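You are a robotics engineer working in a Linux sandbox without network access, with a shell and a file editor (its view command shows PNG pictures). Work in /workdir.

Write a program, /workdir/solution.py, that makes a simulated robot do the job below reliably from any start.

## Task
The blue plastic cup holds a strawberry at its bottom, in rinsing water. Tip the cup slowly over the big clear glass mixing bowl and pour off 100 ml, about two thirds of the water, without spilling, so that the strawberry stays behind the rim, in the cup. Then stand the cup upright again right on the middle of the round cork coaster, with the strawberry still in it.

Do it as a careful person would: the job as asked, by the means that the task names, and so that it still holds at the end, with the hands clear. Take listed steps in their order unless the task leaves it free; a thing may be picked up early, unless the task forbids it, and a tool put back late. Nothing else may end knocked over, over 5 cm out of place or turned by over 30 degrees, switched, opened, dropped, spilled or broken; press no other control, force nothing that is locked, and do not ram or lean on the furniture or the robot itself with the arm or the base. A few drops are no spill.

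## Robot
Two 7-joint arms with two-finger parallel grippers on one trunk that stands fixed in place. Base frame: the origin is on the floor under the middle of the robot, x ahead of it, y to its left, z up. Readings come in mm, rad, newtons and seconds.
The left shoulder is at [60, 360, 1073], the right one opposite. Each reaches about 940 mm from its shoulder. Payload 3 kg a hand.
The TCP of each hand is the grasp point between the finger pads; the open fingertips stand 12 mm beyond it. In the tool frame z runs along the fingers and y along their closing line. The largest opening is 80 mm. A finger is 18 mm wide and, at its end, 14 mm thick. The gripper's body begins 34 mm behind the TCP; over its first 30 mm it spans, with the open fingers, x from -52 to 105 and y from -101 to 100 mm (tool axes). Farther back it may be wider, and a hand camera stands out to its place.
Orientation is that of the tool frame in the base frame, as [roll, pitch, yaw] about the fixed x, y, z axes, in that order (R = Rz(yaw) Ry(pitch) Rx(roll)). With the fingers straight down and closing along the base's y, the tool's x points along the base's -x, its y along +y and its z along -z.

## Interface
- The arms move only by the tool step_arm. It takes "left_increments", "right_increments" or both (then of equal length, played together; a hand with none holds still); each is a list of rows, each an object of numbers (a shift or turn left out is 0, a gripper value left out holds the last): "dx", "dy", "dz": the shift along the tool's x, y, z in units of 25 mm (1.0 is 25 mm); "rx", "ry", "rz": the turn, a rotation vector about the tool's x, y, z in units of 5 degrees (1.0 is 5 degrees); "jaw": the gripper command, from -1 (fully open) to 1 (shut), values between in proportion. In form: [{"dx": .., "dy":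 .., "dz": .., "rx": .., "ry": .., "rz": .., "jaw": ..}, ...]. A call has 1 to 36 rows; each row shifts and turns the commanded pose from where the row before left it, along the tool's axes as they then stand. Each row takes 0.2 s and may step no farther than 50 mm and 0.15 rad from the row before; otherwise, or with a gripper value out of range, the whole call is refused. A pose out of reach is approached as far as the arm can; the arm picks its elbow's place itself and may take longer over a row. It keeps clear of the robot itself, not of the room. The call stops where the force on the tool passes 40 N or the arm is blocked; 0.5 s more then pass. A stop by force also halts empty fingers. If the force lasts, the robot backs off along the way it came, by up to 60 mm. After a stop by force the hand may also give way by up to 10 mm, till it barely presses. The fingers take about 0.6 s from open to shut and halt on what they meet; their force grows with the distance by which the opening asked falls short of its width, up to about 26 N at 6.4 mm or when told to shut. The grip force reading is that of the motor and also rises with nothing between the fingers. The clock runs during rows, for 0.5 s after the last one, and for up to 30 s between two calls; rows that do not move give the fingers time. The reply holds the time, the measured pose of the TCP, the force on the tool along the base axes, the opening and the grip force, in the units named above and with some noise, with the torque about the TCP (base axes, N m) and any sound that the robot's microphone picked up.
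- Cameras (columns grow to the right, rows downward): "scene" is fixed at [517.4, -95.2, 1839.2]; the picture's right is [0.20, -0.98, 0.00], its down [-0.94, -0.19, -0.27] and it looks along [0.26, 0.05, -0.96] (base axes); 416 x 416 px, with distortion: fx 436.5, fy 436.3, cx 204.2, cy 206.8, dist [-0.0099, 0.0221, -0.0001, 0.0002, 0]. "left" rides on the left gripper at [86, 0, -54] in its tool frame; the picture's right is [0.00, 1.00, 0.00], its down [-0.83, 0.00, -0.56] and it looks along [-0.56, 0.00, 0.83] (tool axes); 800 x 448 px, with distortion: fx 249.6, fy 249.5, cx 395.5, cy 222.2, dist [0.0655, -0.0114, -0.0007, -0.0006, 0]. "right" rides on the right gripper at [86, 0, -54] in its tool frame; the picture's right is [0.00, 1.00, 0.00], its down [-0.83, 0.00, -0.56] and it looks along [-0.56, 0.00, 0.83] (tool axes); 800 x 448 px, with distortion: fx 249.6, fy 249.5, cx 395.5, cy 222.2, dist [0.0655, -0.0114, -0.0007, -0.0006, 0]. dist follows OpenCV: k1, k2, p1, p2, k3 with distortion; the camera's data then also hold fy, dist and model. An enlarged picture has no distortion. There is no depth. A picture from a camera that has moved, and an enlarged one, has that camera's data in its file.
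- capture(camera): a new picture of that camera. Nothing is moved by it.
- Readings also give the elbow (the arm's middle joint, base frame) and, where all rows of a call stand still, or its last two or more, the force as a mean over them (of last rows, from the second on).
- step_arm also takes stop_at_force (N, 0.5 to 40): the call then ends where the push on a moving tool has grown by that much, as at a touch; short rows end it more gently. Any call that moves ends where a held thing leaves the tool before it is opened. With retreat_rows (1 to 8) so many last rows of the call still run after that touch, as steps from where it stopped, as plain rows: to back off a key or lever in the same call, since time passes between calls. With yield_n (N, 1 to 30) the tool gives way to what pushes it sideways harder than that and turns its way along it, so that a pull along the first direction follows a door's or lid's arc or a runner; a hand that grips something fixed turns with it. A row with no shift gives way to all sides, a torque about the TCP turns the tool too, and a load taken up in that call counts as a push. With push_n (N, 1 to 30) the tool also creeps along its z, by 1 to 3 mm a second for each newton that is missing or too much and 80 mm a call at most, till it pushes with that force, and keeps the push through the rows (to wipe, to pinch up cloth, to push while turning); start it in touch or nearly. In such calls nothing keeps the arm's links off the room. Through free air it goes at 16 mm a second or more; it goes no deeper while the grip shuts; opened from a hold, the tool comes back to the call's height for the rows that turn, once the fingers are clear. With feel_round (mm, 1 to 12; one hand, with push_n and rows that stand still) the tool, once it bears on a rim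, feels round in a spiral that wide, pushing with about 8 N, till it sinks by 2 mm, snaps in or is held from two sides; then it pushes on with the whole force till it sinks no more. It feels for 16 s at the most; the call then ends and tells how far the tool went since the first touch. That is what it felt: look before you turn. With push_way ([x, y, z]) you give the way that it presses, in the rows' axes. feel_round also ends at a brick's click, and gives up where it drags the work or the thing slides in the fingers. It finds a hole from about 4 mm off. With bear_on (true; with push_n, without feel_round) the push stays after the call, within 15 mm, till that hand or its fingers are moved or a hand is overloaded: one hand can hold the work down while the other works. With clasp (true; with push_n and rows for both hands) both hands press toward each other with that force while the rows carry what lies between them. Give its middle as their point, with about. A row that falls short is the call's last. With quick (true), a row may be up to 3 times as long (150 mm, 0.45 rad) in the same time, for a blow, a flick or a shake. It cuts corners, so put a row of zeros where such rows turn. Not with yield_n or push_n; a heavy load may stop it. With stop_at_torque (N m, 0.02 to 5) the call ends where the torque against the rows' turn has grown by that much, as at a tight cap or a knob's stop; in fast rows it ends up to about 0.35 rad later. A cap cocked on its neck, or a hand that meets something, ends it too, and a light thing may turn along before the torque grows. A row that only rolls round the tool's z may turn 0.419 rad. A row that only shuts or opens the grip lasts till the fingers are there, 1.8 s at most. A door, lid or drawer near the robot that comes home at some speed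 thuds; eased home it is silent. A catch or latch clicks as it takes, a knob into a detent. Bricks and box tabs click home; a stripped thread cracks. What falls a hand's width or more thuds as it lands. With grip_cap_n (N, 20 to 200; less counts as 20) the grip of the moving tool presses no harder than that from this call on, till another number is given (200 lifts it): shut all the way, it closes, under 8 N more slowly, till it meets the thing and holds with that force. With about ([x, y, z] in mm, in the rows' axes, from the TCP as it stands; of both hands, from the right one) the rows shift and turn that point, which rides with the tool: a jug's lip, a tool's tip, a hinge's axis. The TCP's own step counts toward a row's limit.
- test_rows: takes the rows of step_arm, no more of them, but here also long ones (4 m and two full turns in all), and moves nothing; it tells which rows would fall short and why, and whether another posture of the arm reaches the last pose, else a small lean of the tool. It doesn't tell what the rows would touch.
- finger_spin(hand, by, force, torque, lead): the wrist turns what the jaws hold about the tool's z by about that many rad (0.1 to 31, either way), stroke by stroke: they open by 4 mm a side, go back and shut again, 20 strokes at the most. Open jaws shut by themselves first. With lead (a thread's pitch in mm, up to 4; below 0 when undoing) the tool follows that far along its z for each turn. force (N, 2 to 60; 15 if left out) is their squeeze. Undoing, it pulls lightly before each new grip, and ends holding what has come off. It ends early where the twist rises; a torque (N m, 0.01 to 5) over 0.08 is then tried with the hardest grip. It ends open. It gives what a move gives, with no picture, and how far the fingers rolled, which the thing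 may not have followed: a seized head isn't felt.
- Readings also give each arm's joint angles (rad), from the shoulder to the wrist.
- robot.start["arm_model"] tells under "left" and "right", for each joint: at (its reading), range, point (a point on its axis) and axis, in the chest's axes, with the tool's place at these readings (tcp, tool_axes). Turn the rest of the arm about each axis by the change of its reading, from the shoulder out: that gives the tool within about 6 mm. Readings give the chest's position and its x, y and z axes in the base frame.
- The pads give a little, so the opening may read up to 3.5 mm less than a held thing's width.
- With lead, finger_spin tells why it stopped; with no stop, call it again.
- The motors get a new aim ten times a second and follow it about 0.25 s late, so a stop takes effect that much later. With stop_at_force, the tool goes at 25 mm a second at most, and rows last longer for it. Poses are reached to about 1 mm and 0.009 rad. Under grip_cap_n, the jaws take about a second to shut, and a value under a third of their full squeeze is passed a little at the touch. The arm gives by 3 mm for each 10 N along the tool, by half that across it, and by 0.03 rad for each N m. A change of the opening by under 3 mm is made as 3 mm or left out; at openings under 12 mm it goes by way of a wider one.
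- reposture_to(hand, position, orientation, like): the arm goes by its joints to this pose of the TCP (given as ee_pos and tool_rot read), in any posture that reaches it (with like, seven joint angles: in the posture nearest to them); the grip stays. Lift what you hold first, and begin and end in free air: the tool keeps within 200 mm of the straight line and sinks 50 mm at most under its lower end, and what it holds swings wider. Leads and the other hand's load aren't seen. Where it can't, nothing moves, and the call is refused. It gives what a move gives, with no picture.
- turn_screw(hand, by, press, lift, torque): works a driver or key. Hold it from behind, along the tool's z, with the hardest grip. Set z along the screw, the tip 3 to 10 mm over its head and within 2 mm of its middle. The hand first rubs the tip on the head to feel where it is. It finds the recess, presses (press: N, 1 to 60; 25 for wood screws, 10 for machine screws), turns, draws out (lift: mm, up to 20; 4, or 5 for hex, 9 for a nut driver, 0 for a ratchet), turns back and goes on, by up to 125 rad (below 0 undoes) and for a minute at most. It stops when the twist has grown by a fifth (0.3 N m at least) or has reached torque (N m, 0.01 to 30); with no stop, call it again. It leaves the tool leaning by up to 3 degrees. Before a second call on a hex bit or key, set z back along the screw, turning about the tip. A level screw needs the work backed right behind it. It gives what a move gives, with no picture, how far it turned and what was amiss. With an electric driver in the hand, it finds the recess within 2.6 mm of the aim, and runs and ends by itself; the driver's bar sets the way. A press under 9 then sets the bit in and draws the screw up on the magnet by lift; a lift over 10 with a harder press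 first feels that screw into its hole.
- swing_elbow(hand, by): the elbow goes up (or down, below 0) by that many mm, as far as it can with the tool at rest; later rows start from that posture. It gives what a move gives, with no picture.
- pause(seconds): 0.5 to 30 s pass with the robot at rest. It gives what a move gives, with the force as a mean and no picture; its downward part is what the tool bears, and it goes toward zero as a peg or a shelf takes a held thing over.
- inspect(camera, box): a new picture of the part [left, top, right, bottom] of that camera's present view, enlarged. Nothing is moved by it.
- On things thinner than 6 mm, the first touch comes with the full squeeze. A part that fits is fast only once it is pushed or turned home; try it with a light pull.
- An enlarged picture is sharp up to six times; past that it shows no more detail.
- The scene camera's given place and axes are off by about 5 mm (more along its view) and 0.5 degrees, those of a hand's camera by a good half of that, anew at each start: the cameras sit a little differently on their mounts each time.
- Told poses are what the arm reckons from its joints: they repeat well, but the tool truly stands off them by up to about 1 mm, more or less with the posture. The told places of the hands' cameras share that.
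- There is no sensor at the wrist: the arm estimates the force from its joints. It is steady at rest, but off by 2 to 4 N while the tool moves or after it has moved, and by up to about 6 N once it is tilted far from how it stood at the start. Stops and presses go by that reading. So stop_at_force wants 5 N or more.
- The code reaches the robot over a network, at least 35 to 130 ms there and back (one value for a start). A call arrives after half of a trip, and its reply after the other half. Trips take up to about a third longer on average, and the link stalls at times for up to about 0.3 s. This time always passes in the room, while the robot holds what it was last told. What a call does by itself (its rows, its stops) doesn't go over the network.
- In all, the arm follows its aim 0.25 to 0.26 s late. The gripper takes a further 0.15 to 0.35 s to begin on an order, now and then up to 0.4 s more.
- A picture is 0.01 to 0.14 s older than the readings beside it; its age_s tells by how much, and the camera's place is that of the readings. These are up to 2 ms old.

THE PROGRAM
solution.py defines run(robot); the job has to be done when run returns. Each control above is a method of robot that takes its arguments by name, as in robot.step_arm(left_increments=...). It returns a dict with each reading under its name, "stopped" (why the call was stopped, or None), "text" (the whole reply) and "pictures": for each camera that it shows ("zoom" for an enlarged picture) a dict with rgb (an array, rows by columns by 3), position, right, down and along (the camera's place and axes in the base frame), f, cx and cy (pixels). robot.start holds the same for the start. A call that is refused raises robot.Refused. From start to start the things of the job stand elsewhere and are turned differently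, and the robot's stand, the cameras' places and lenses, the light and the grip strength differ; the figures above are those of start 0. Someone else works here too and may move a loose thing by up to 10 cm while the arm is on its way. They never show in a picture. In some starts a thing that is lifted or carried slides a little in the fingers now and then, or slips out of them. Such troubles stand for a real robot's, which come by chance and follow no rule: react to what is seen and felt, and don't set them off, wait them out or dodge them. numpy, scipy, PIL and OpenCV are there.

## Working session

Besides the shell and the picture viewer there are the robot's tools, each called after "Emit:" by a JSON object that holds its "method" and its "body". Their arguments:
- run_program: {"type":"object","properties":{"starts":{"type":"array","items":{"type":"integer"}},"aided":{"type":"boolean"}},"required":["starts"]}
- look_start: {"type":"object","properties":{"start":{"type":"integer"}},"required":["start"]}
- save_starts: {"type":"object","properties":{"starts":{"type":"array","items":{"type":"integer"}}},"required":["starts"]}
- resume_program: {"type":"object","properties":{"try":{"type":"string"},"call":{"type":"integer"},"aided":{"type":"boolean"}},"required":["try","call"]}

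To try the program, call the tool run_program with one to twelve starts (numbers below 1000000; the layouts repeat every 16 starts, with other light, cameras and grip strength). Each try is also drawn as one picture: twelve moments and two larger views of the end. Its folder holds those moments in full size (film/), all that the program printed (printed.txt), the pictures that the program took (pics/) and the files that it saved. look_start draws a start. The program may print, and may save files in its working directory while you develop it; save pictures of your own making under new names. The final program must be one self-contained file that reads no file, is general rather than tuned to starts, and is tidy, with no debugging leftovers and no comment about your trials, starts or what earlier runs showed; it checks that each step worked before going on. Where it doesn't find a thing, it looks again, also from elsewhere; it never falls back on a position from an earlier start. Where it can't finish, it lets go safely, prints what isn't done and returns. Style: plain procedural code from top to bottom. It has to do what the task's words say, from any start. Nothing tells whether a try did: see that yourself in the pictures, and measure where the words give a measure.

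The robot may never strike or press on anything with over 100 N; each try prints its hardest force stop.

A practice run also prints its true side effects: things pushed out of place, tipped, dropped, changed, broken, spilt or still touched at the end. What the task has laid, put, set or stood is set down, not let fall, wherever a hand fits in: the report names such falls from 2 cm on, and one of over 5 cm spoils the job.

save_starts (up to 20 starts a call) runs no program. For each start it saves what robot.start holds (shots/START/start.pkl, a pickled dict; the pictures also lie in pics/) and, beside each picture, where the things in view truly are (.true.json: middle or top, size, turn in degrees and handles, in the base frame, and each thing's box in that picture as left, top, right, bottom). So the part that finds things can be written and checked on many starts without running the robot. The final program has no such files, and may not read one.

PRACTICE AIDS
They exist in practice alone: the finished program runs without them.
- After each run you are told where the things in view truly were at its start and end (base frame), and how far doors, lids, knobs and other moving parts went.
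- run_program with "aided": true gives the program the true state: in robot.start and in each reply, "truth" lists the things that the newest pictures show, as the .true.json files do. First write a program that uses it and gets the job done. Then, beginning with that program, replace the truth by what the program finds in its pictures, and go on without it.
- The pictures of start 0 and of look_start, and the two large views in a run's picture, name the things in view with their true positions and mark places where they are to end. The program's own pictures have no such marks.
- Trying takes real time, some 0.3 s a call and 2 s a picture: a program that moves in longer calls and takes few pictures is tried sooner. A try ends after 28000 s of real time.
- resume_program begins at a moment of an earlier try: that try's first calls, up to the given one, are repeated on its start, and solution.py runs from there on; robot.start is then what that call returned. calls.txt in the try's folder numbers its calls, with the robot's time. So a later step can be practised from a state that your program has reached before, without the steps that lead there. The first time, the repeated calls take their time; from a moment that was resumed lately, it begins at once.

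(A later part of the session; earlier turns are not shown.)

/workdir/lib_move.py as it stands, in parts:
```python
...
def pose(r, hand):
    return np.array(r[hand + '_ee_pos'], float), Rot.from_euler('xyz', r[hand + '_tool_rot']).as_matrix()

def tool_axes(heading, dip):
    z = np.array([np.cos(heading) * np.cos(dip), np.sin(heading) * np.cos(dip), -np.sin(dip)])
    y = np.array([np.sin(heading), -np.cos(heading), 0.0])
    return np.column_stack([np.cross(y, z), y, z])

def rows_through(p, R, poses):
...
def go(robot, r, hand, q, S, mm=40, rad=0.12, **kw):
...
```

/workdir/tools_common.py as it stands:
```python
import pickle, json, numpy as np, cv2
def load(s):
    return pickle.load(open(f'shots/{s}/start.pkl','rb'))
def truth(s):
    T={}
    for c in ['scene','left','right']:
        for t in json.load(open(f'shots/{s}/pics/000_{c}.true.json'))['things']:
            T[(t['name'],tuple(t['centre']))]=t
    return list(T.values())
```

Emit:
{"method": "run_program", "body": {"starts": [0], "aided": true}}

```text
start 0: the program ran to its end; ended at 6 s after 10 calls; force stops 0; side effects: none; picture: runs/002_start0/film.png
truly, at the start (base frame, mm): plastic cup middle [700.0, -90.0, 895.0], turned 180.0 degrees; glass mixing bowl middle [907.0, -19.0, 894.0], turned -86.0 degrees; wooden spatula middle [682.0, 274.0, 864.0], turned -4.0 degrees; wooden spatula middle [698.0, 330.0, 864.0], turned -8.0 degrees; utensil tray middle [710.0, 296.0, 854.0], turned -6.0 degrees; cork coaster middle [700.0, -90.0, 853.0], turned 180.0 degrees; table card stand middle [625.0, -490.0, 891.0], turned 140.0 degrees
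truly, at the end (base frame, mm): plastic cup middle [700.0, -90.0, 895.0], turned 180.0 degrees; glass mixing bowl middle [907.0, -19.0, 894.0], turned -86.0 degrees; cork coaster middle [700.0, -90.0, 853.0], turned 180.0 degrees; wooden spatula middle [682.0, 274.0, 864.0], turned -4.0 degrees; wooden spatula middle [698.0, 330.0, 864.0], turned -8.0 degrees; utensil tray middle [710.0, 296.0, 854.0], turned -6.0 degrees; table card stand middle [625.0, -490.0, 891.0], turned 140.0 degrees
}, {'name': 'utensil tray', 'centre': [710.0, 296.0, 854.0], 'size': [430.0, 164.0, 9.0], 'yaw': -6.0, 'tilt': 0, 'foot_top_z': [850.0, 859.0]}, {'name': 'cork coaster', 'centre': [700.0, -90.0, 853.0], 'size': [100.0, 100.0, 6.0], 'yaw': 180.0, 'tilt': 0, 'foot_top_z': [850.0, 856.0]}, {'name': 'table card stand', 'centre': [625.0, -490.0, 891.0], 'size': [110.0, 50.0, 82.0], 'yaw': 140.0, 'tilt': 0, 'foot_top_z': [850.0, 932.0]}]
5.94 times; it has an f, cx and cy of its own ['stopped', 'text', '5.94 times; it has an f, cx and cy of its own', 'truth', 'pictures'] {'position': array([ 517.4,  -95.2, 1839.2]), 'right': array([ 0.2008, -0.9796,  0.    ]), 'down': array([-0.9439, -0.1935, -0.2677]), 'along': array([ 0.2623,  0.0538, -0.9635]), 'f': 2592.7, 'cx': 114.0, 'cy': 10.5, 'age_s': 0.101, 'rgb': (416, 416, 3)}
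[[-9.99998732e-01  1.59265264e-03 -9.43891413e-07]
 [ 1.59265292e-03  9.99998556e-01 -5.92652803e-04]
 [-1.05879118e-22 -5.92653555e-04 -9.99999824e-01]] [[ 1.000000e+00  0.000000e+00  6.123234e-17]
 [ 0.000000e+00 -1.000000e+00  0.000000e+00]
 [ 6.123234e-17  0.000000e+00 -1.000000e+00]]
go right [ 600 -150 1050] err [0.  0.3 0. ] 0.004 None [0.15, 0.119, 0.229, 1.977, -0.033, 1.052, 0.394] [-0.9, -0.4, 1.2]
time_s: 1.8
left_ee_pos: [584.5, 162.6, 1195.3]
left_tool_rot: [-3.141, 0.002, -3.142]
left_contact_force: [0.7, -1.9, -0.3]
left_ft_torque: [0.16, 0.12, 0.0]
left_finger_gap: 79.9
left_gripper_force: 0.1
left_joint angles: [0.272, -0.009, 0.087, 1.759, 0.0, 1.389, 0.36]
left_elbow: [134.9, 331.9, 1389.9]
right_ee_pos: [600.0, -149.7, 1050.0]
right_tool_rot: [-3.139, -0.002, -3.141]
right_contact_force: [-0.9, -0.4, 1.2]
right_ft_torque: [0.14, -0.23, -0.02]
right_finger_gap: 79.9
right_gripper_force: 0.1
right_joint angles: [0.15, 0.119, 0.229, 1.977, -0.033, 1.052, 0.394]
right_elbow: [173.0, -323.9, 1376.9]
right joints allow a turn about the tool's z of: [1.571, -4.014]
chest position: [-0.3, 0.0, 1073.0]
chest axes: [[1.0, 0.0, 0.0002], [0.0, 1.0, 0.0], [-0.0002, 0.0, 1.0]] []
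go right [ 730  -90 1020] err [ 0.1 -0.1  0.9] 0.003 None [0.232, 0.611, 0.208, 1.33, -0.127, 1.215, 0.449] [-0.4, -1.0, 0.1]
go right [ 560 -150 1100] err [-0.2 -0.9 -2.1] 0.008 None [0.161, -0.044, 0.234, 2.051, 0.01, 1.126, 0.391] [0.9, -0.8, -0.6]
every row is in reach
right hand would fall short: row 23, 24, 25, 26, 27, 28 (row 23: joint 2, 7 at its end (1 is at the shoulder); short by 0.0 mm and 0.052 rad; another posture of the arm reaches the last pose)
```

```bash
cd /workdir; ls -R runs/002_start0; cat runs/002_start0/calls.txt
```

```text
runs/002_start0:
calls.txt
film
film.png
pics
printed.txt
solution.py

runs/002_start0/film:
00_0s.png
01_0s.png
02_0s.png
03_5s.png
04_5s.png
05_5s.png
06_5s.png
07_5s.png
08_5s.png
09_6s.png
10_6s.png
11_6s.png

runs/002_start0/pics:
000_left.json
000_left.png
000_right.json
000_right.png
000_scene.json
000_scene.png
001_zoom.json
001_zoom.png
003_right.json
003_right.png
005_right.json
005_right.png
006_left.json
006_left.png
007_zoom.json
007_zoom.png
1 0.1 s inspect
2 1.8 s step_arm
3 1.9 s capture
4 3.3 s step_arm
5 3.5 s capture
6 3.6 s capture
7 3.8 s inspect
8 5.4 s step_arm
9 5.6 s test_rows
10 5.7 s test_rows
```

View /workdir/runs/002_start0/film.png

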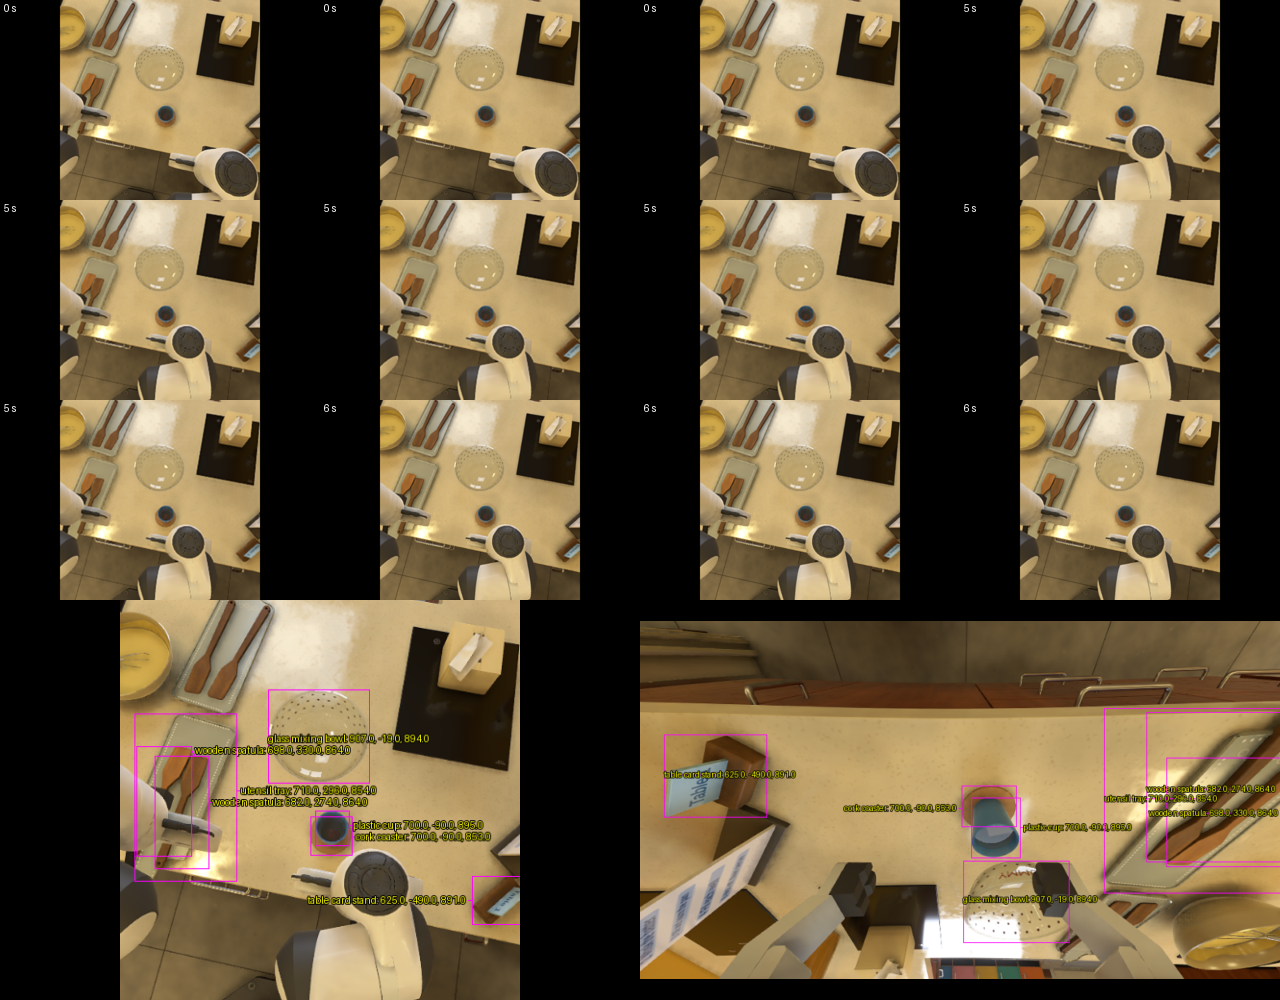

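```bash
cd /workdir; cat > mont.py <<'E'
import sys, cv2, numpy as np
def mont(files, out, cols, h=448):
    ims=[cv2.imread(f) if isinstance(f,str) else f for f in files]
    ims=[cv2.resize(i,(int(i.shape[1]*h/i.shape[0]),h),interpolation=cv2.INTER_AREA if i.shape[0]>h else cv2.INTER_CUBIC) for i in ims]
    rows=[np.hstack(ims[k:k+cols]) for k in range(0,len(ims),cols)]
    W=max(r.shape[1] for r in rows)
    cv2.imwrite(out,np.vstack([np.pad(r,((0,0),(0,W-r.shape[1]),(0,0))) for r in rows]))
if __name__=='__main__':
    mont(sys.argv[4:],sys.argv[1],int(sys.argv[2]),int(sys.argv[3]))
E
cd runs/002_start0/pics; python3 /workdir/mont.py /tmp/m.png 2 448 003_right.png 001_zoom.png 005_right.png 007_zoom.png 006_left.png; cat 007_zoom.json
```

```text
{"position": [644.5, -90.7, 1074.8], "right": [0.0003, 1.0, -0.0009], "down": [0.8265, 0.0002, 0.5629], "along": [0.5629, -0.0009, -0.8265], "f": 711.4, "cx": 387.2, "cy": 397.1, "age_s": 0.044}
```

View /tmp/m.png

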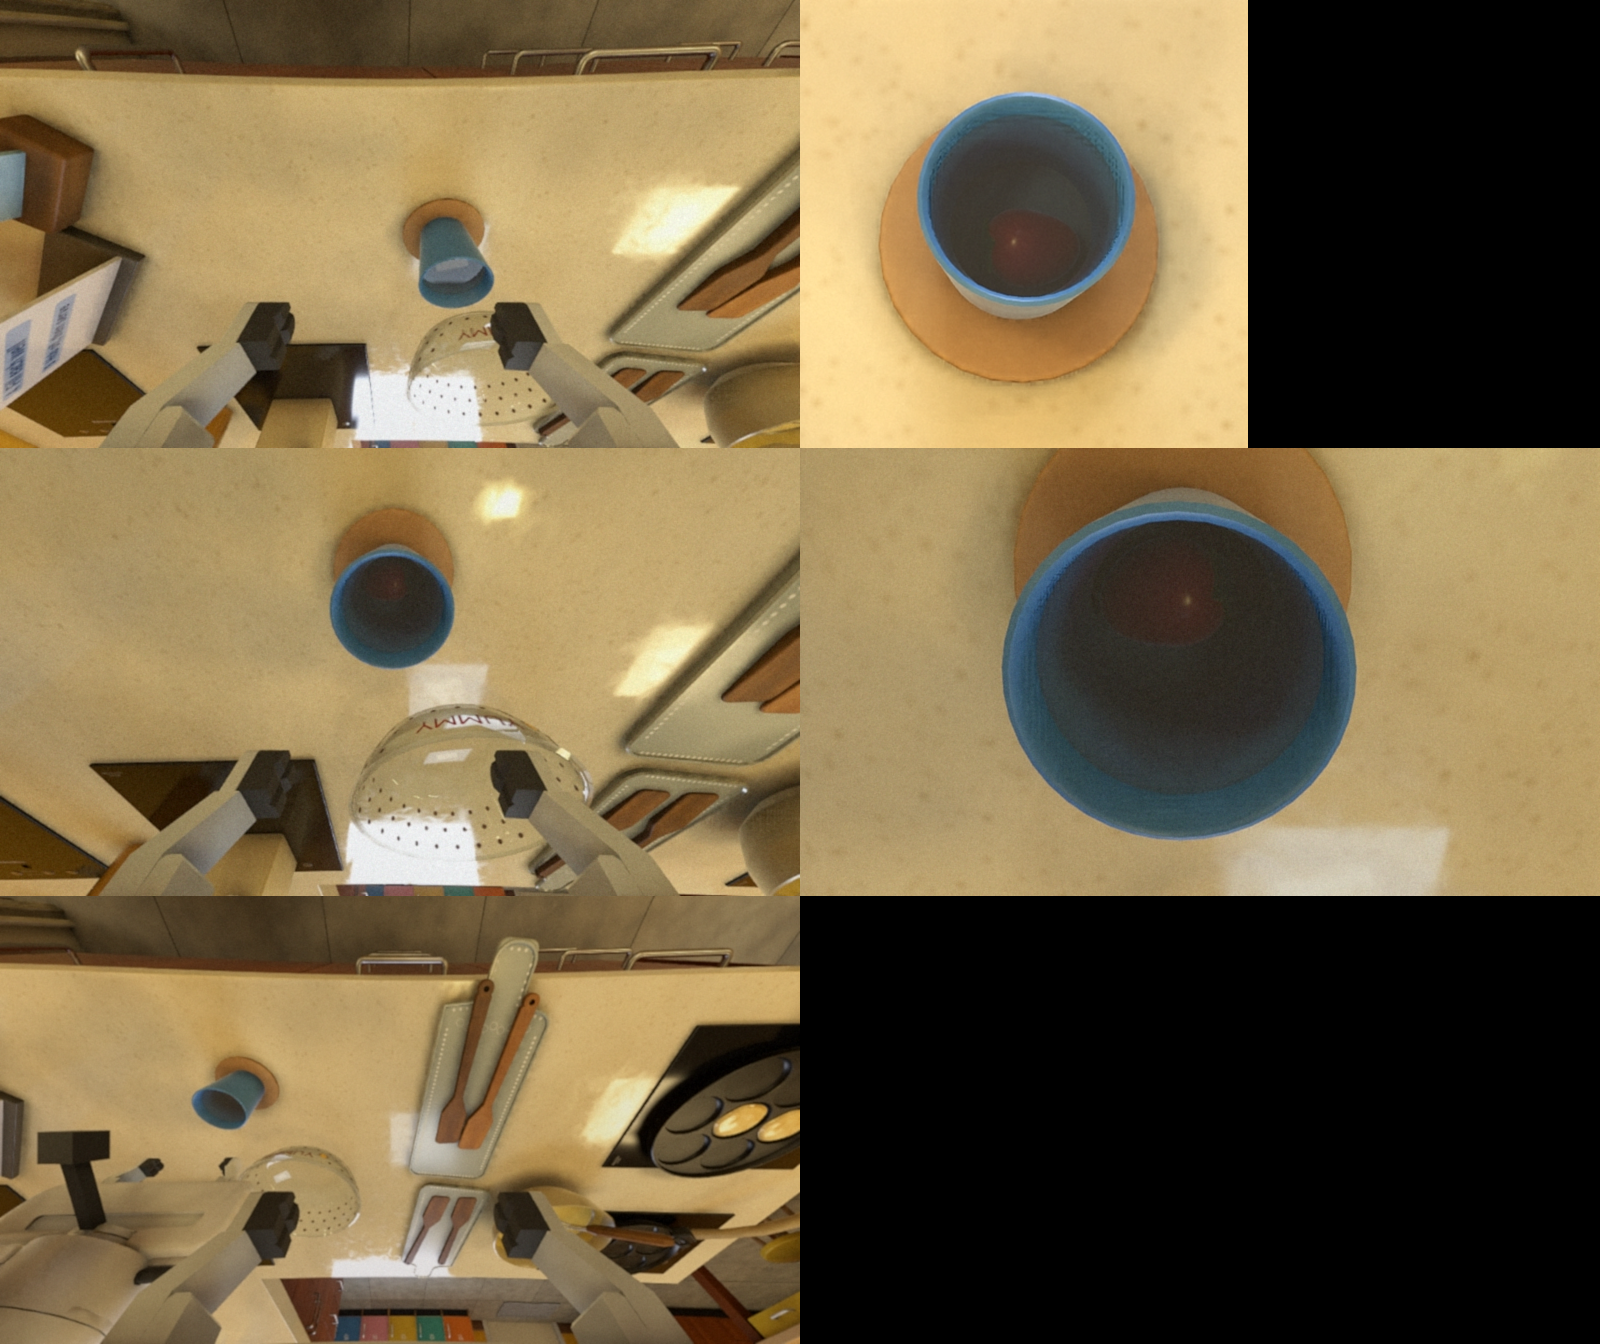

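```bash
cd /workdir; cat > kin.py <<'E'
import numpy as np
from scipy.spatial.transform import Rotation as Rot
from scipy.optimize import least_squares
from tools_common import load
from lib_move import tool_axes
M=load(0)['arm_model']
CH=np.array([0,0,1073.])
def fk(q,hand='right',pts=False):
    m=M[hand]; R=np.eye(3); t=np.zeros(3); P=[]
    for i in range(7):
        p=np.array(m['point'][i]); a=np.array(m['axis'][i]); a=a/np.linalg.norm(a)
        P.append(R@p+t+CH)
        Ri=Rot.from_rotvec(a*(q[i]-m['at'][i])).as_matrix()
        t=R@(p-Ri@p)+t; R=R@Ri
    T=R@np.array(m['tcp'])+t+CH; A=R@np.array(m['tool_axes']).T
    return (T,A,P) if pts else (T,A)
def ik(p,R,q0,hand='right',w=0.02):
    rg=np.array(M[hand]['range']); q0=np.clip(q0,rg[:,0]+1e-3,rg[:,1]-1e-3)
    def f(q):
        T,A=fk(q,hand)
        return np.r_[(T-p),200*Rot.from_matrix(A.T@R).as_rotvec(),w*(q-q0)*10]
    s=least_squares(f,q0,bounds=(rg[:,0],rg[:,1]))
    return s.x,np.linalg.norm(s.fun[:6])
E
python3 - <<'E'
from kin import *
np.set_printoptions(precision=2,suppress=True,linewidth=200)
rng=np.random.default_rng(0)
rg=np.array(M['right']['range'])
for dip in (10,25,40):
  for hd in (20,50):
    R=tool_axes(np.radians(hd),np.radians(dip)); p=np.array([695,-140,915.])
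    print('dip',dip,'hd',hd)
    S=[]
    for k in range(25):
        q0=np.array([rng.uniform(-1,1),rng.uniform(0,1.5),rng.uniform(-1.8,1.8),2,rng.uniform(-2.5,2.5),rng.uniform(-.4,1.5),rng.uniform(-3,2)])
        q,e=ik(p,R,q0)
        if e<1:
            T,A,P=fk(q,pts=True)
            S.append((np.min(np.minimum(q-rg[:,0],rg[:,1]-q)),q,P[3],P[4]))
    S.sort(key=lambda s:-s[0])
    for s in S[:4]: print('  margin %.2f'%s[0],s[1],'elbow',s[2].round(),'wrist',s[3].round())
E
```

```text
dip 10 hd 20
dip 10 hd 50
  margin 0.75 [-0.78  0.95  1.1   1.99  2.11  0.44 -0.04] elbow [ 310. -504. 1227.] wrist [ 577. -287. 1038.]
  margin 0.71 [-0.82  1.02  1.15  1.97  2.11  0.38 -0.1 ] elbow [ 311. -518. 1209.] wrist [ 581. -290. 1037.]
  margin 0.66 [-0.39  0.6   0.63  2.05  2.2   0.76  0.23] elbow [ 295. -405. 1295.] wrist [ 558. -272. 1035.]
  margin 0.65 [-0.34  0.58  0.57  2.06  2.21  0.79  0.25] elbow [ 294. -396. 1298.] wrist [ 557. -271. 1035.]
dip 25 hd 20
  margin 0.06 [ 1.49  1.   -1.17  2.06  2.8   0.61  1.18] elbow [ 159.  -84. 1216.] wrist [ 504. -123. 1033.]
  margin 0.05 [-0.84  1.04  1.18  2.05 -2.81  0.58 -1.23] elbow [ 309. -524. 1205.] wrist [ 559. -278. 1029.]
  margin 0.05 [-0.84  1.04  1.18  2.05 -2.81  0.58 -1.22] elbow [ 309. -524. 1206.] wrist [ 559. -277. 1030.]
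  margin 0.00 [-0.73  0.86  1.06  2.03 -2.86  0.52 -0.98] elbow [ 306. -482. 1250.] wrist [ 563. -266. 1047.]
dip 25 hd 50
  margin 0.79 [-0.31  0.55  0.63  1.99  2.07  0.44  0.43] elbow [ 287. -382. 1307.] wrist [ 568. -234. 1075.]
  margin 0.79 [-0.26  0.54  0.58  1.99  2.08  0.47  0.45] elbow [ 285. -374. 1309.] wrist [ 566. -233. 1074.]
  margin 0.78 [-0.17  0.51  0.47  2.    2.09  0.51  0.49] elbow [ 281. -359. 1314.] wrist [ 564. -232. 1073.]
  margin 0.78 [-0.16  0.5   0.46  2.    2.09  0.51  0.49] elbow [ 281. -359. 1314.] wrist [ 564. -232. 1073.]
dip 40 hd 20
  margin 0.60 [-0.78  0.95  1.13  2.   -2.26  0.46 -1.62] elbow [ 309. -503. 1228.] wrist [ 574. -278. 1045.]
  margin 0.60 [-0.75  0.9   1.08  1.99 -2.27  0.43 -1.57] elbow [ 309. -492. 1239.] wrist [ 576. -277. 1048.]
  margin 0.60 [-0.74  0.89  1.07  1.98 -2.27  0.42 -1.56] elbow [ 308. -489. 1241.] wrist [ 577. -277. 1049.]
  margin 0.59 [-0.71  0.85  1.04  1.98 -2.27  0.39 -1.52] elbow [ 308. -480. 1249.] wrist [ 579. -276. 1052.]
dip 40 hd 50
  margin 1.05 [ 0.56  0.46 -0.26  1.99  1.81  0.5   1.02] elbow [ 251. -265. 1321.] wrist [ 555. -191. 1083.]
  margin 1.05 [ 0.59  0.46 -0.3   1.99  1.82  0.52  1.02] elbow [ 249. -261. 1320.] wrist [ 554. -191. 1083.]
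  margin 1.03 [ 0.67  0.48 -0.38  1.99  1.83  0.55  1.04] elbow [ 246. -252. 1319.] wrist [ 554. -191. 1082.]
  margin 1.01 [ 0.39  0.45 -0.07  1.98  1.77  0.44  1.  ] elbow [ 258. -285. 1322.] wrist [ 556. -190. 1085.]
```

```bash
cd /workdir; cat >> lib_move.py <<'E'

def project(pic, P):
    d = np.atleast_2d(P) - pic['position']
    z = d @ pic['along']
    x, y = d @ pic['right'] / z, d @ pic['down'] / z
    if 'dist' in pic:
        k1, k2, p1, p2, k3 = pic['dist']
        s = x * x + y * y
        g = 1 + s * (k1 + s * (k2 + s * k3))
        x, y = x * g + 2 * p1 * x * y + p2 * (s + 2 * x * x), y * g + p1 * (s + 2 * y * y) + 2 * p2 * x * y
    return np.column_stack([pic['cx'] + pic['f'] * x, pic['cy'] + pic.get('fy', pic['f']) * y])

def zoom_at(robot, cam, P, half):
    pic = robot.capture(camera=cam)['pictures'][cam]
    u, v = project(pic, P)[0]
    H, W = pic['rgb'].shape[:2]
    hw = half * W / H
    u = np.clip(u, hw, W - hw); v = np.clip(v, half, H - half)
    return robot.inspect(camera=cam, box=[int(u - hw), int(v - half), int(u + hw), int(v + half)])['pictures']['zoom']
E
cat lib_move.py > solution.py; cat >> solution.py <<'E'

def run(robot):
    r = robot.start
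    cup = np.array([700., -90, 934])
    hd, dip = np.radians(55), np.radians(18)
    f = np.array([np.cos(hd), np.sin(hd), 0])
    R = tool_axes(hd, dip)
    r = go(robot, r, 'right', cup - 170 * f + [0, 0, 100], R)
    r = go(robot, r, 'right', cup - 170 * f + [0, 0, -20], R)
    zoom_at(robot, 'right', cup - [0, 0, 40], 60)
    r = go(robot, r, 'right', cup - 80 * f + [0, 0, -18], R)
    zoom_at(robot, 'right', cup - [0, 0, 30], 100)
    L = tool_axes(np.radians(-60), np.radians(20))
    r = go(robot, r, 'left', [600, 80, 1080], L)
    r = go(robot, r, 'left', [600, 50, 950], L)
    zoom_at(robot, 'left', cup - 60 * f - [0, 0, 30], 120)
    r = go(robot, r, 'right', cup - 12 * f + [0, 0, -18], R, stop_at_force=6)
    zoom_at(robot, 'left', cup - 30 * f - [0, 0, 30], 70)
    zoom_at(robot, 'right', cup, 130)
    for k in range(3):
        r = robot.pause(seconds=1); print(r['right_contact_force'], r['right_ft_torque'])
E
```

```text
(no output)
```

Emit:
{"method": "run_program", "body": {"starts": [0], "aided": true}}

```text
start 0: the program ran to its end; ended at 23 s after 19 calls; force stops 0; side effects: none; picture: runs/003_start0/film.png
truly, at the start (base frame, mm): plastic cup middle [700.0, -90.0, 895.0], turned 180.0 degrees; glass mixing bowl middle [907.0, -19.0, 894.0], turned -86.0 degrees; wooden spatula middle [682.0, 274.0, 864.0], turned -4.0 degrees; wooden spatula middle [698.0, 330.0, 864.0], turned -8.0 degrees; utensil tray middle [710.0, 296.0, 854.0], turned -6.0 degrees; cork coaster middle [700.0, -90.0, 853.0], turned 180.0 degrees; table card stand middle [625.0, -490.0, 891.0], turned 140.0 degrees
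truly, at the end (base frame, mm): plastic cup middle [700.0, -90.0, 895.0], turned 180.0 degrees; glass mixing bowl middle [907.0, -19.0, 894.0], turned -86.0 degrees; cork coaster middle [700.0, -90.0, 853.0], turned 180.0 degrees; wooden spatula middle [682.0, 274.0, 864.0], turned -4.0 degrees; utensil tray middle [710.0, 296.0, 854.0], turned -6.0 degrees; wooden spatula middle [698.0, 330.0, 864.0], turned -8.0 degrees; table card stand middle [625.0, -490.0, 891.0], turned 140.0 degrees
truly, parts that move: top mould drawer slides from 0 (shut) to 240 (open) mm: 0 at the start, 0 to 0 on the way, 0 at the end
go right [ 602. -229. 1034.] err [-0.3  0.1 -0.6] 0.004 None [0.054, -0.021, -0.003, 2.431, 1.862, 0.904, 0.737] [-0.8, 2.4, 0.5]
go right [ 602. -229.  914.] err [ 0.2 -0.3  0.3] 0.004 None [0.037, 0.265, -0.01, 2.398, 2.009, 1.011, 0.456] [-0.8, 1.5, -1.3]
go right [ 654. -156.  916.] err [ 0.5  0.3 -0.5] 0.006 None [0.129, 0.387, 0.063, 2.194, 2.124, 0.878, 0.485] [-0.3, 1.8, -1.6]
go left [ 600   80 1080] err [-0.3  0.9 -0.6] 0.006 None [0.279, -0.009, 0.106, 2.283, 1.934, 0.668, 0.866] [-0.6, -0.9, 1.6]
go left [600  50 950] err [0.1 0.  0.5] 0.011 None [0.302, 0.276, 0.122, 2.236, 2.225, 0.738, 0.487] [-1.2, 0.8, 1.9]
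go right [ 693. -100.  916.] err [ 0.4  0.3 -0.5] 0.005 None [0.192, 0.501, 0.098, 2.004, 2.154, 0.782, 0.522] [-1.9, 0.4, -1.9]
[-2.0, 0.5, -1.8] [0.09, -0.12, -0.4]
[-2.2, 0.4, -1.9] [0.11, -0.13, -0.41]
[-2.1, 0.4, -1.9] [0.11, -0.14, -0.41]
```

```bash
cd /workdir/runs/003_start0/pics; ls *.png; python3 /workdir/mont.py /tmp/m.png 2 448 $(ls *zoom.png) $(ls *right.png | tail -1)
```

```text
000_left.png
000_right.png
000_scene.png
004_right.png
005_zoom.png
007_right.png
008_zoom.png
012_left.png
013_zoom.png
016_left.png
017_zoom.png
018_right.png
019_zoom.png
```

View /tmp/m.png

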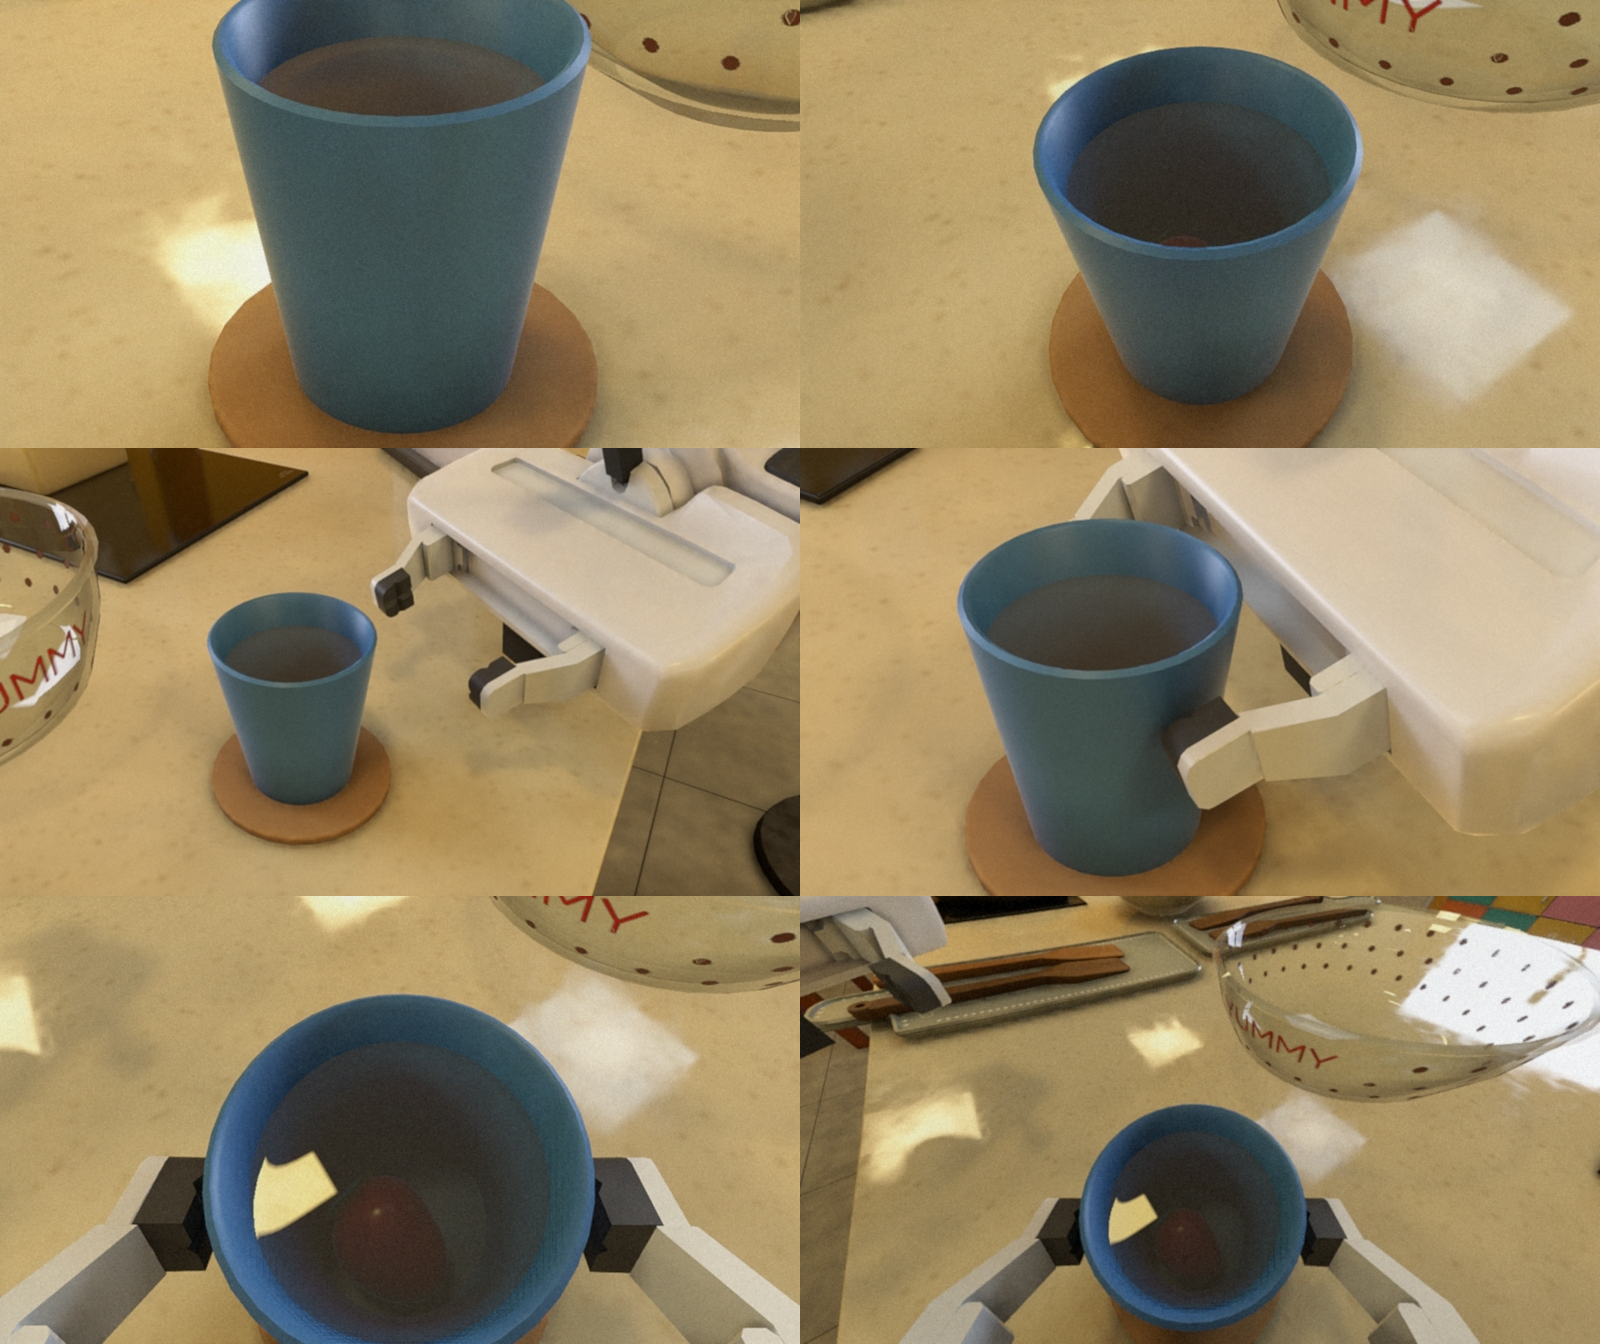

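```bash
cd /workdir; cat >> lib_move.py <<'E'

def play(robot, r, hand, poses, **kw):
    p, R = pose(r, hand)
    rows = rows_through(p, R, poses)
    for i in range(0, len(rows), 36):
        r = robot.step_arm(**{hand + '_increments': rows[i:i + 36]}, **kw)
    p, R = pose(r, hand)
    q, S = poses[-1]
    print('play t', r['time_s'], np.round(q), 'err', np.round(p - q, 1), np.round(Rot.from_matrix(R.T @ S).magnitude(), 3), r['stopped'], r[hand + '_joint angles'], r[hand+'_contact_force'], r[hand+'_finger_gap'])
    return r
E
cat lib_move.py > solution.py; cat >> solution.py <<'E'

def run(robot):
    r = robot.start
    T = {t['name']: np.array(t['centre']) for t in r['truth']}
    cup = T['plastic cup'] + [0, 0, 39]
    bowl = T['glass mixing bowl'] + [0, 0, 45]
    hd, dip = np.radians(55), np.radians(12)
    f = np.array([np.cos(hd), np.sin(hd), 0])
    R = tool_axes(hd, dip)
    r = go(robot, r, 'right', cup - 170 * f + [0, 0, 100], R)
    r = go(robot, r, 'right', cup - 80 * f + [0, 0, -20], R)
    zoom_at(robot, 'right', cup - [0, 0, 0], 70)
    L = tool_axes(np.radians(-40), np.radians(10))
    r = go(robot, r, 'left', [650, 180, 1100], L)
    r = go(robot, r, 'left', [720, 130, 1000], L)
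    r = go(robot, r, 'right', cup - 5 * f + [0, 0, -20], R, stop_at_force=6)
    zoom_at(robot, 'right', cup, 130)
    r = robot.step_arm(right_increments=[{'jaw': 1}], grip_cap_n=20)
    print(r['text'])
    zoom_at(robot, 'right', cup, 130)
    r = go(robot, r, 'right', cup - 5 * f + [0, 0, 70], R, mm=12)
    zoom_at(robot, 'right', cup + [0, 0, 90], 130)
    alpha = np.radians(50)
    d = np.array([np.cos(hd + alpha), np.sin(hd + alpha), 0])
    axis = np.cross([0, 0, 1], d)
    lip = bowl + [0, 0, 55] - 25 * d + [-25, -10, 0]
    off = -36 * d - 5 * f + [0, 0, -20]
    def at(t):
        Q = Rot.from_rotvec(axis * np.radians(t)).as_matrix()
        return lip + [0, 0, max(0, 45 - t)] + Q @ off, Q @ R
    r = go(robot, r, 'right', *at(0), mm=15)
    t0 = 0
    for t in (20, 26, 32, 40, 50, 58, 0):
        r = play(robot, r, 'right', [at(a) for a in np.linspace(t0, t, max(2, int(abs(t - t0) / (1.0 if t > 20 else 3))) + 1)[1:]])
        t0 = t
        zoom_at(robot, 'left', lip - [0, 0, 40], 80)
        p, S = pose(r, 'right')
        zoom_at(robot, 'right', p + S @ [20, 0, 0], 130)
        r = robot.pause(seconds=2); print(t, r['text'] if t == 40 else (r['right_contact_force'], r['right_ft_torque']))
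    r = go(robot, r, 'right', cup - 5 * f + [0, 0, 70], R, mm=15)
    r = go(robot, r, 'right', cup - 5 * f + [0, 0, -14], R, mm=15)
    r = go(robot, r, 'right', cup - 5 * f + [0, 0, -24], R, mm=1.5, stop_at_force=5)
    r = robot.step_arm(right_increments=[{'jaw': -1}])
    r = go(robot, r, 'right', cup - 60 * f + [0, 0, -10], R, mm=15)
    zoom_at(robot, 'right', cup, 80)
    print(r['truth'])
E
```

```text
(no output)
```

Emit:
{"method": "run_program", "body": {"starts": [0], "aided": true}}

```text
start 0: the program ran to its end; ended at 76 s after 65 calls; force stops 0; side effects: none; picture: runs/004_start0/film.png
truly, at the start (base frame, mm): plastic cup middle [700.0, -90.0, 895.0], turned 180.0 degrees; glass mixing bowl middle [907.0, -19.0, 894.0], turned -86.0 degrees; wooden spatula middle [682.0, 274.0, 864.0], turned -4.0 degrees; wooden spatula middle [698.0, 330.0, 864.0], turned -8.0 degrees; utensil tray middle [710.0, 296.0, 854.0], turned -6.0 degrees; cork coaster middle [700.0, -90.0, 853.0], turned 180.0 degrees; table card stand middle [625.0, -490.0, 891.0], turned 140.0 degrees
truly, at the end (base frame, mm): plastic cup middle [700.0, -90.0, 895.0], turned 180.0 degrees; glass mixing bowl middle [907.0, -19.0, 894.0], turned -86.0 degrees; cork coaster middle [700.0, -90.0, 853.0], turned 180.0 degrees; wooden spatula middle [682.0, 274.0, 864.0], turned -4.0 degrees; utensil tray middle [710.0, 296.0, 854.0], turned -6.0 degrees; wooden spatula middle [698.0, 330.0, 864.0], turned -8.0 degrees; table card stand middle [625.0, -490.0, 891.0], turned 140.0 degrees; top mould drawer middle [688.0, 175.0, 636.0], slid to 0.0 (shut 0.0, open 240.0); wooden spatula middle [1135.0, 236.0, 864.0], turned 166.0 degrees
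truly, parts that move: top mould drawer slides from 0 (shut) to 240 (open) mm: 0 at the start, 0 to 0 on the way, 0 at the end; middle hob power key slides from 0 (shut) to 2 (open) mm: -0 at the start, -0 to -0 on the way, -0 at the end
[0.4 0.2 0.2] 0.002 None [0.559, 0.915, -0.36, 1.159, 1.213, 0.389, 1.197] [-1.4, 0.9, -0.3] 67.8
50 ([-1.3, 0.7, 0.0], [0.05, -0.11, -0.12])
play t 54.7 [ 895.  -91. 1017.] err [-0.2 -1.   0.6] 0.007 None [0.632, 0.925, -0.452, 1.176, 1.098, 0.349, 1.26] [-0.1, 0.4, -0.9] 67.5
58 ([-0.5, 0.7, -0.5], [0.16, -0.14, -0.15])
play t 62.4 [ 895.  -92. 1019.] err [-0.   0.2 -0.1] 0.002 None [0.229, 0.899, 0.0, 1.15, 1.794, 0.733, 1.089] [-0.4, 0.4, -0.7] 67.5
0 ([-0.3, 0.3, -0.7], [0.2, 0.12, -0.3])
go right [ 697.  -94. 1004.] err [-0.1 -0.2 -0.6] 0.001 None [0.166, 0.353, 0.126, 2.037, 2.15, 0.803, 0.595] [0.0, 2.2, -1.4]
go right [697. -94. 920.] err [-0.5 -0.5  0.5] 0.001 None [0.157, 0.52, 0.12, 2.011, 2.224, 0.885, 0.445] [-0.8, 4.0, -3.4]
go right [697. -94. 910.] err [-0.1  0.1  4.3] 0.001 stopped in row 6 (right hand): the force on the tool changed by as much as was asked; the commanded pose now lies on the row's line, as far along as the tool got [0.157, 0.534, 0.12, 2.004, 2.225, 0.89, 0.438] [-2.2, 3.1, -0.2]
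go right [ 666. -139.  924.] err [ 0.  -0.2 -0.4] 0.003 None [0.096, 0.422, 0.099, 2.164, 2.18, 0.963, 0.431] [-0.3, 2.8, -0.7]
[{'name': 'plastic cup', 'centre': [700.0, -90.0, 895.0], 'size': [72.0, 72.0, 78.0], 'yaw': 180.0, 'tilt': 0, 'foot_top_z': [856.0, 934.0]}, {'name': 'glass mixing bowl', 'centre': [907.0, -19.0, 894.0], 'size': [228.0, 222.0, 89.0], 'yaw': -86.0, 'tilt': 0, 'foot_top_z': [850.0, 939.0]}, {'name': 'cork coaster', 'centre': [700.0, -90.0, 853.0], 'size': [100.0, 100.0, 6.0], 'yaw': 180.0, 'tilt': 0, 'foot_top_z': [850.0, 856.0]}, {'name': 'wooden spatula', 'centre': [682.0, 274.0, 864.0], 'size': [288.0, 46.0, 11.0], 'yaw': -4.0, 'tilt': 0, 'foot_top_z': [859.0, 870.0]}, {'name': 'utensil tray', 'centre': [710.0, 296.0, 854.0], 'size': [430.0, 164.0, 9.0], 'yaw': -6.0, 'tilt': 0, 'foot_top_z': [850.0, 859.0]}, {'name': 'wooden spatula', 'centre': [698.0, 330.0, 864.0], 'size': [288.0, 46.0, 11.0], 'yaw': -8.0, 'tilt': 0, 'foot_top_z': [859.0, 870.0]}, {'name': 'table card stand', 'centre': [625.0, -490.0, 891.0], 'size': [110.0, 50.0, 82.0], 'yaw': 140.0, 'tilt': 0, 'foot_top_z': [850.0, 932.0]}, {'name': 'top mould drawer', 'centre': [688.0, 175.0, 636.0], 'handles': [[524.0, 175.0, 700.0]], 'moves': 'slides', 'axis': [-1.0, 0.0, 0.0], 'now': 0.0, 'shut_open': [0.0, 240.0]}, {'name': 'wooden spatula', 'centre': [1135.0, 236.0, 864.0], 'size': [308.0, 46.0, 11.0], 'yaw': 166.0, 'tilt': 0, 'foot_top_z': [859.0, 870.0]}]
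```

```bash
cd /workdir/runs/004_start0/; grep -v "^left\|^chest\|^\[{" printed.txt | cut -c1-200; cd pics; Z=($(ls *zoom.png)); echo ${Z[@]}; python3 /workdir/mont.py /tmp/m.png 3 336 ${Z[@]:1:3} ${Z[4]} ${Z[6]} ${Z[8]} ${Z[5]} ${Z[7]} ${Z[9]}  ${Z[10]} ${Z[12]} ${Z[14]} ${Z[11]} ${Z[13]} ${Z[15]} ${Z[16]} ${Z[17]} ${Z[18]}
```

```text
go right [ 602. -229. 1034.] err [ 0.  -0.5 -1.1] 0.006 None [0.045, 0.003, -0.026, 2.452, 1.955, 1.018, 0.646] [-1.7, 3.5, -0.9]
go right [ 654. -156.  914.] err [-1.   0.8  0.9] 0.006 None [0.117, 0.414, 0.044, 2.211, 2.168, 1.021, 0.419] [-0.5, 2.2, -1.5]
go left [ 650  180 1100] err [ 0.5  0.4 -0.4] 0.003 None [0.209, -0.023, 0.016, 2.29, 2.337, 0.67, 0.599] [-1.4, -0.3, 0.9]
go left [ 720  130 1000] err [-0.5  0.4  0.9] 0.002 None [0.239, 0.354, 0.033, 2.037, 2.489, 0.735, 0.426] [-0.4, 0.6, 1.4]
go right [697. -94. 914.] err [-0.   0.3  0.1] 0.003 None [0.187, 0.532, 0.087, 2.007, 2.238, 0.901, 0.443] [-2.1, 0.1, -1.4]
time_s: 19.4
right_ee_pos: [697.1, -94.0, 914.1]
right_tool_rot: [-3.135, -1.361, 0.951]
right_contact_force: [-2.1, 0.1, -1.4]
right_mean force: [-1.93, 0.08, -1.4]
right_ft_torque: [0.13, -0.09, -0.42]
right_finger_gap: 67.8
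right_gripper_force: 17.7
right_joint angles: [0.187, 0.532, 0.087, 2.007, 2.238, 0.901, 0.445]
right_elbow: [286.0, -310.0, 1304.0]
right joints allow a turn about the tool's z of: [1.745, -4.712]
go right [ 697.  -94. 1004.] err [ 0.5  0.1 -0.2] 0.006 None [0.185, 0.354, 0.105, 2.035, 2.143, 0.812, 0.607] [-1.0, 1.7, -3.1]
go right [ 895.  -92. 1019.] err [ 0.7 -0.5  0.4] 0.004 None [0.211, 0.901, 0.028, 1.147, 1.782, 0.724, 1.08] [-1.8, 2.2, -4.4]
play t 27.5 [ 896.  -96. 1014.] err [-0.1 -0.6  0.7] 0.006 None [0.323, 0.881, -0.089, 1.148, 1.56, 0.569, 1.089] [-0.9, 2.4, -0.6] 67.8
20 ([-0.6, 2.2, -0.5], [-0.03, 0.12, -0.31])
play t 32.7 [ 896.  -97. 1012.] err [ 0.4  0.4 -0.3] 0.005 None [0.384, 0.89, -0.171, 1.143, 1.52, 0.552, 1.096] [-1.1, 1.1, -2.5] 67.8
26 ([-1.0, 1.2, -2.7], [0.24, 0.0, -0.17])
play t 37.8 [ 896.  -96. 1011.] err [-0.4 -0.  -0.2] 0.009 None [0.419, 0.888, -0.201, 1.152, 1.468, 0.497, 1.087] [-0.3, 2.5, -2.7] 67.8
32 ([-0.1, 2.5, -2.7], [0.11, -0.25, -0.25])
play t 43.2 [ 896.  -96. 1009.] err [-0.5 -0.   0.1] 0.005 None [0.48, 0.897, -0.271, 1.155, 1.347, 0.45, 1.138] [-0.5, 0.6, -3.1] 67.8
40 time_s: 46.5
right_ee_pos: [895.4, -95.6, 1009.2]
right_tool_rot: [2.429, -0.724, 1.616]
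right_contact_force: [-0.5, 0.7, -2.9]
right_mean force: [-0.59, 0.62, -2.9]
right_ft_torque: [0.2, -0.19, -0.21]
right_finger_gap: 67.8
right_gripper_force: 17.8
right_joint angles: [0.48, 0.897, -0.269, 1.155, 1.347, 0.45, 1.138]
right_elbow: [333.0, -241.9, 1208.0]
play t 49.1 [ 895.  -93. 1011.] err [0.4 0.2 0.2] 0.002 None [0.559, 0.915, -0.36, 1.159, 1.213, 0.389, 1.197] [-1.4, 0.9, -0.3] 67.8
50 ([-1.3, 0.7, 0.0], [0.05, -0.11, -0.12])
play t 54.7 [ 895.  -91. 1017.] err [-0.2 -1.   0.6] 0.007 None [0.632, 0.925, -0.452, 1.176, 1.098, 0.349, 1.26] [-0.1, 0.4, -0.9] 67.5
58 ([-0.5, 0.7, -0.5], [0.16, -0.14, -0.15])
play t 62.4 [ 895.  -92. 1019.] err [-0.   0.2 -0.1] 0.002 None [0.229, 0.899, 0.0, 1.15, 1.794, 0.733, 1.089] [-0.4, 0.4, -0.7] 67.5
0 ([-0.3, 0.3, -0.7], [0.2, 0.12, -0.3])
go right [ 697.  -94. 1004.] err [-0.1 -0.2 -0.6] 0.001 None [0.166, 0.353, 0.126, 2.037, 2.15, 0.803, 0.595] [0.0, 2.2, -1.4]
go right [697. -94. 920.] err [-0.5 -0.5  0.5] 0.001 None [0.157, 0.52, 0.12, 2.011, 2.224, 0.885, 0.445] [-0.8, 4.0, -3.4]
go right [697. -94. 910.] err [-0.1  0.1  4.3] 0.001 stopped in row 6 (right hand): the force on the tool changed by as much as was asked; the commanded pose now lies on the row's line, as far along a
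go right [ 666. -139.  924.] err [ 0.  -0.2 -0.4] 0.003 None [0.096, 0.422, 0.099, 2.164, 2.18, 0.963, 0.431] [-0.3, 2.8, -0.7]
005_zoom.png 012_zoom.png 015_zoom.png 018_zoom.png 023_zoom.png 025_zoom.png 030_zoom.png 032_zoom.png 037_zoom.png 039_zoom.png 044_zoom.png 046_zoom.png 051_zoom.png 053_zoom.png 058_zoom.png 060_zoom.png 065_zoom.png 067_zoom.png 078_zoom.png
```

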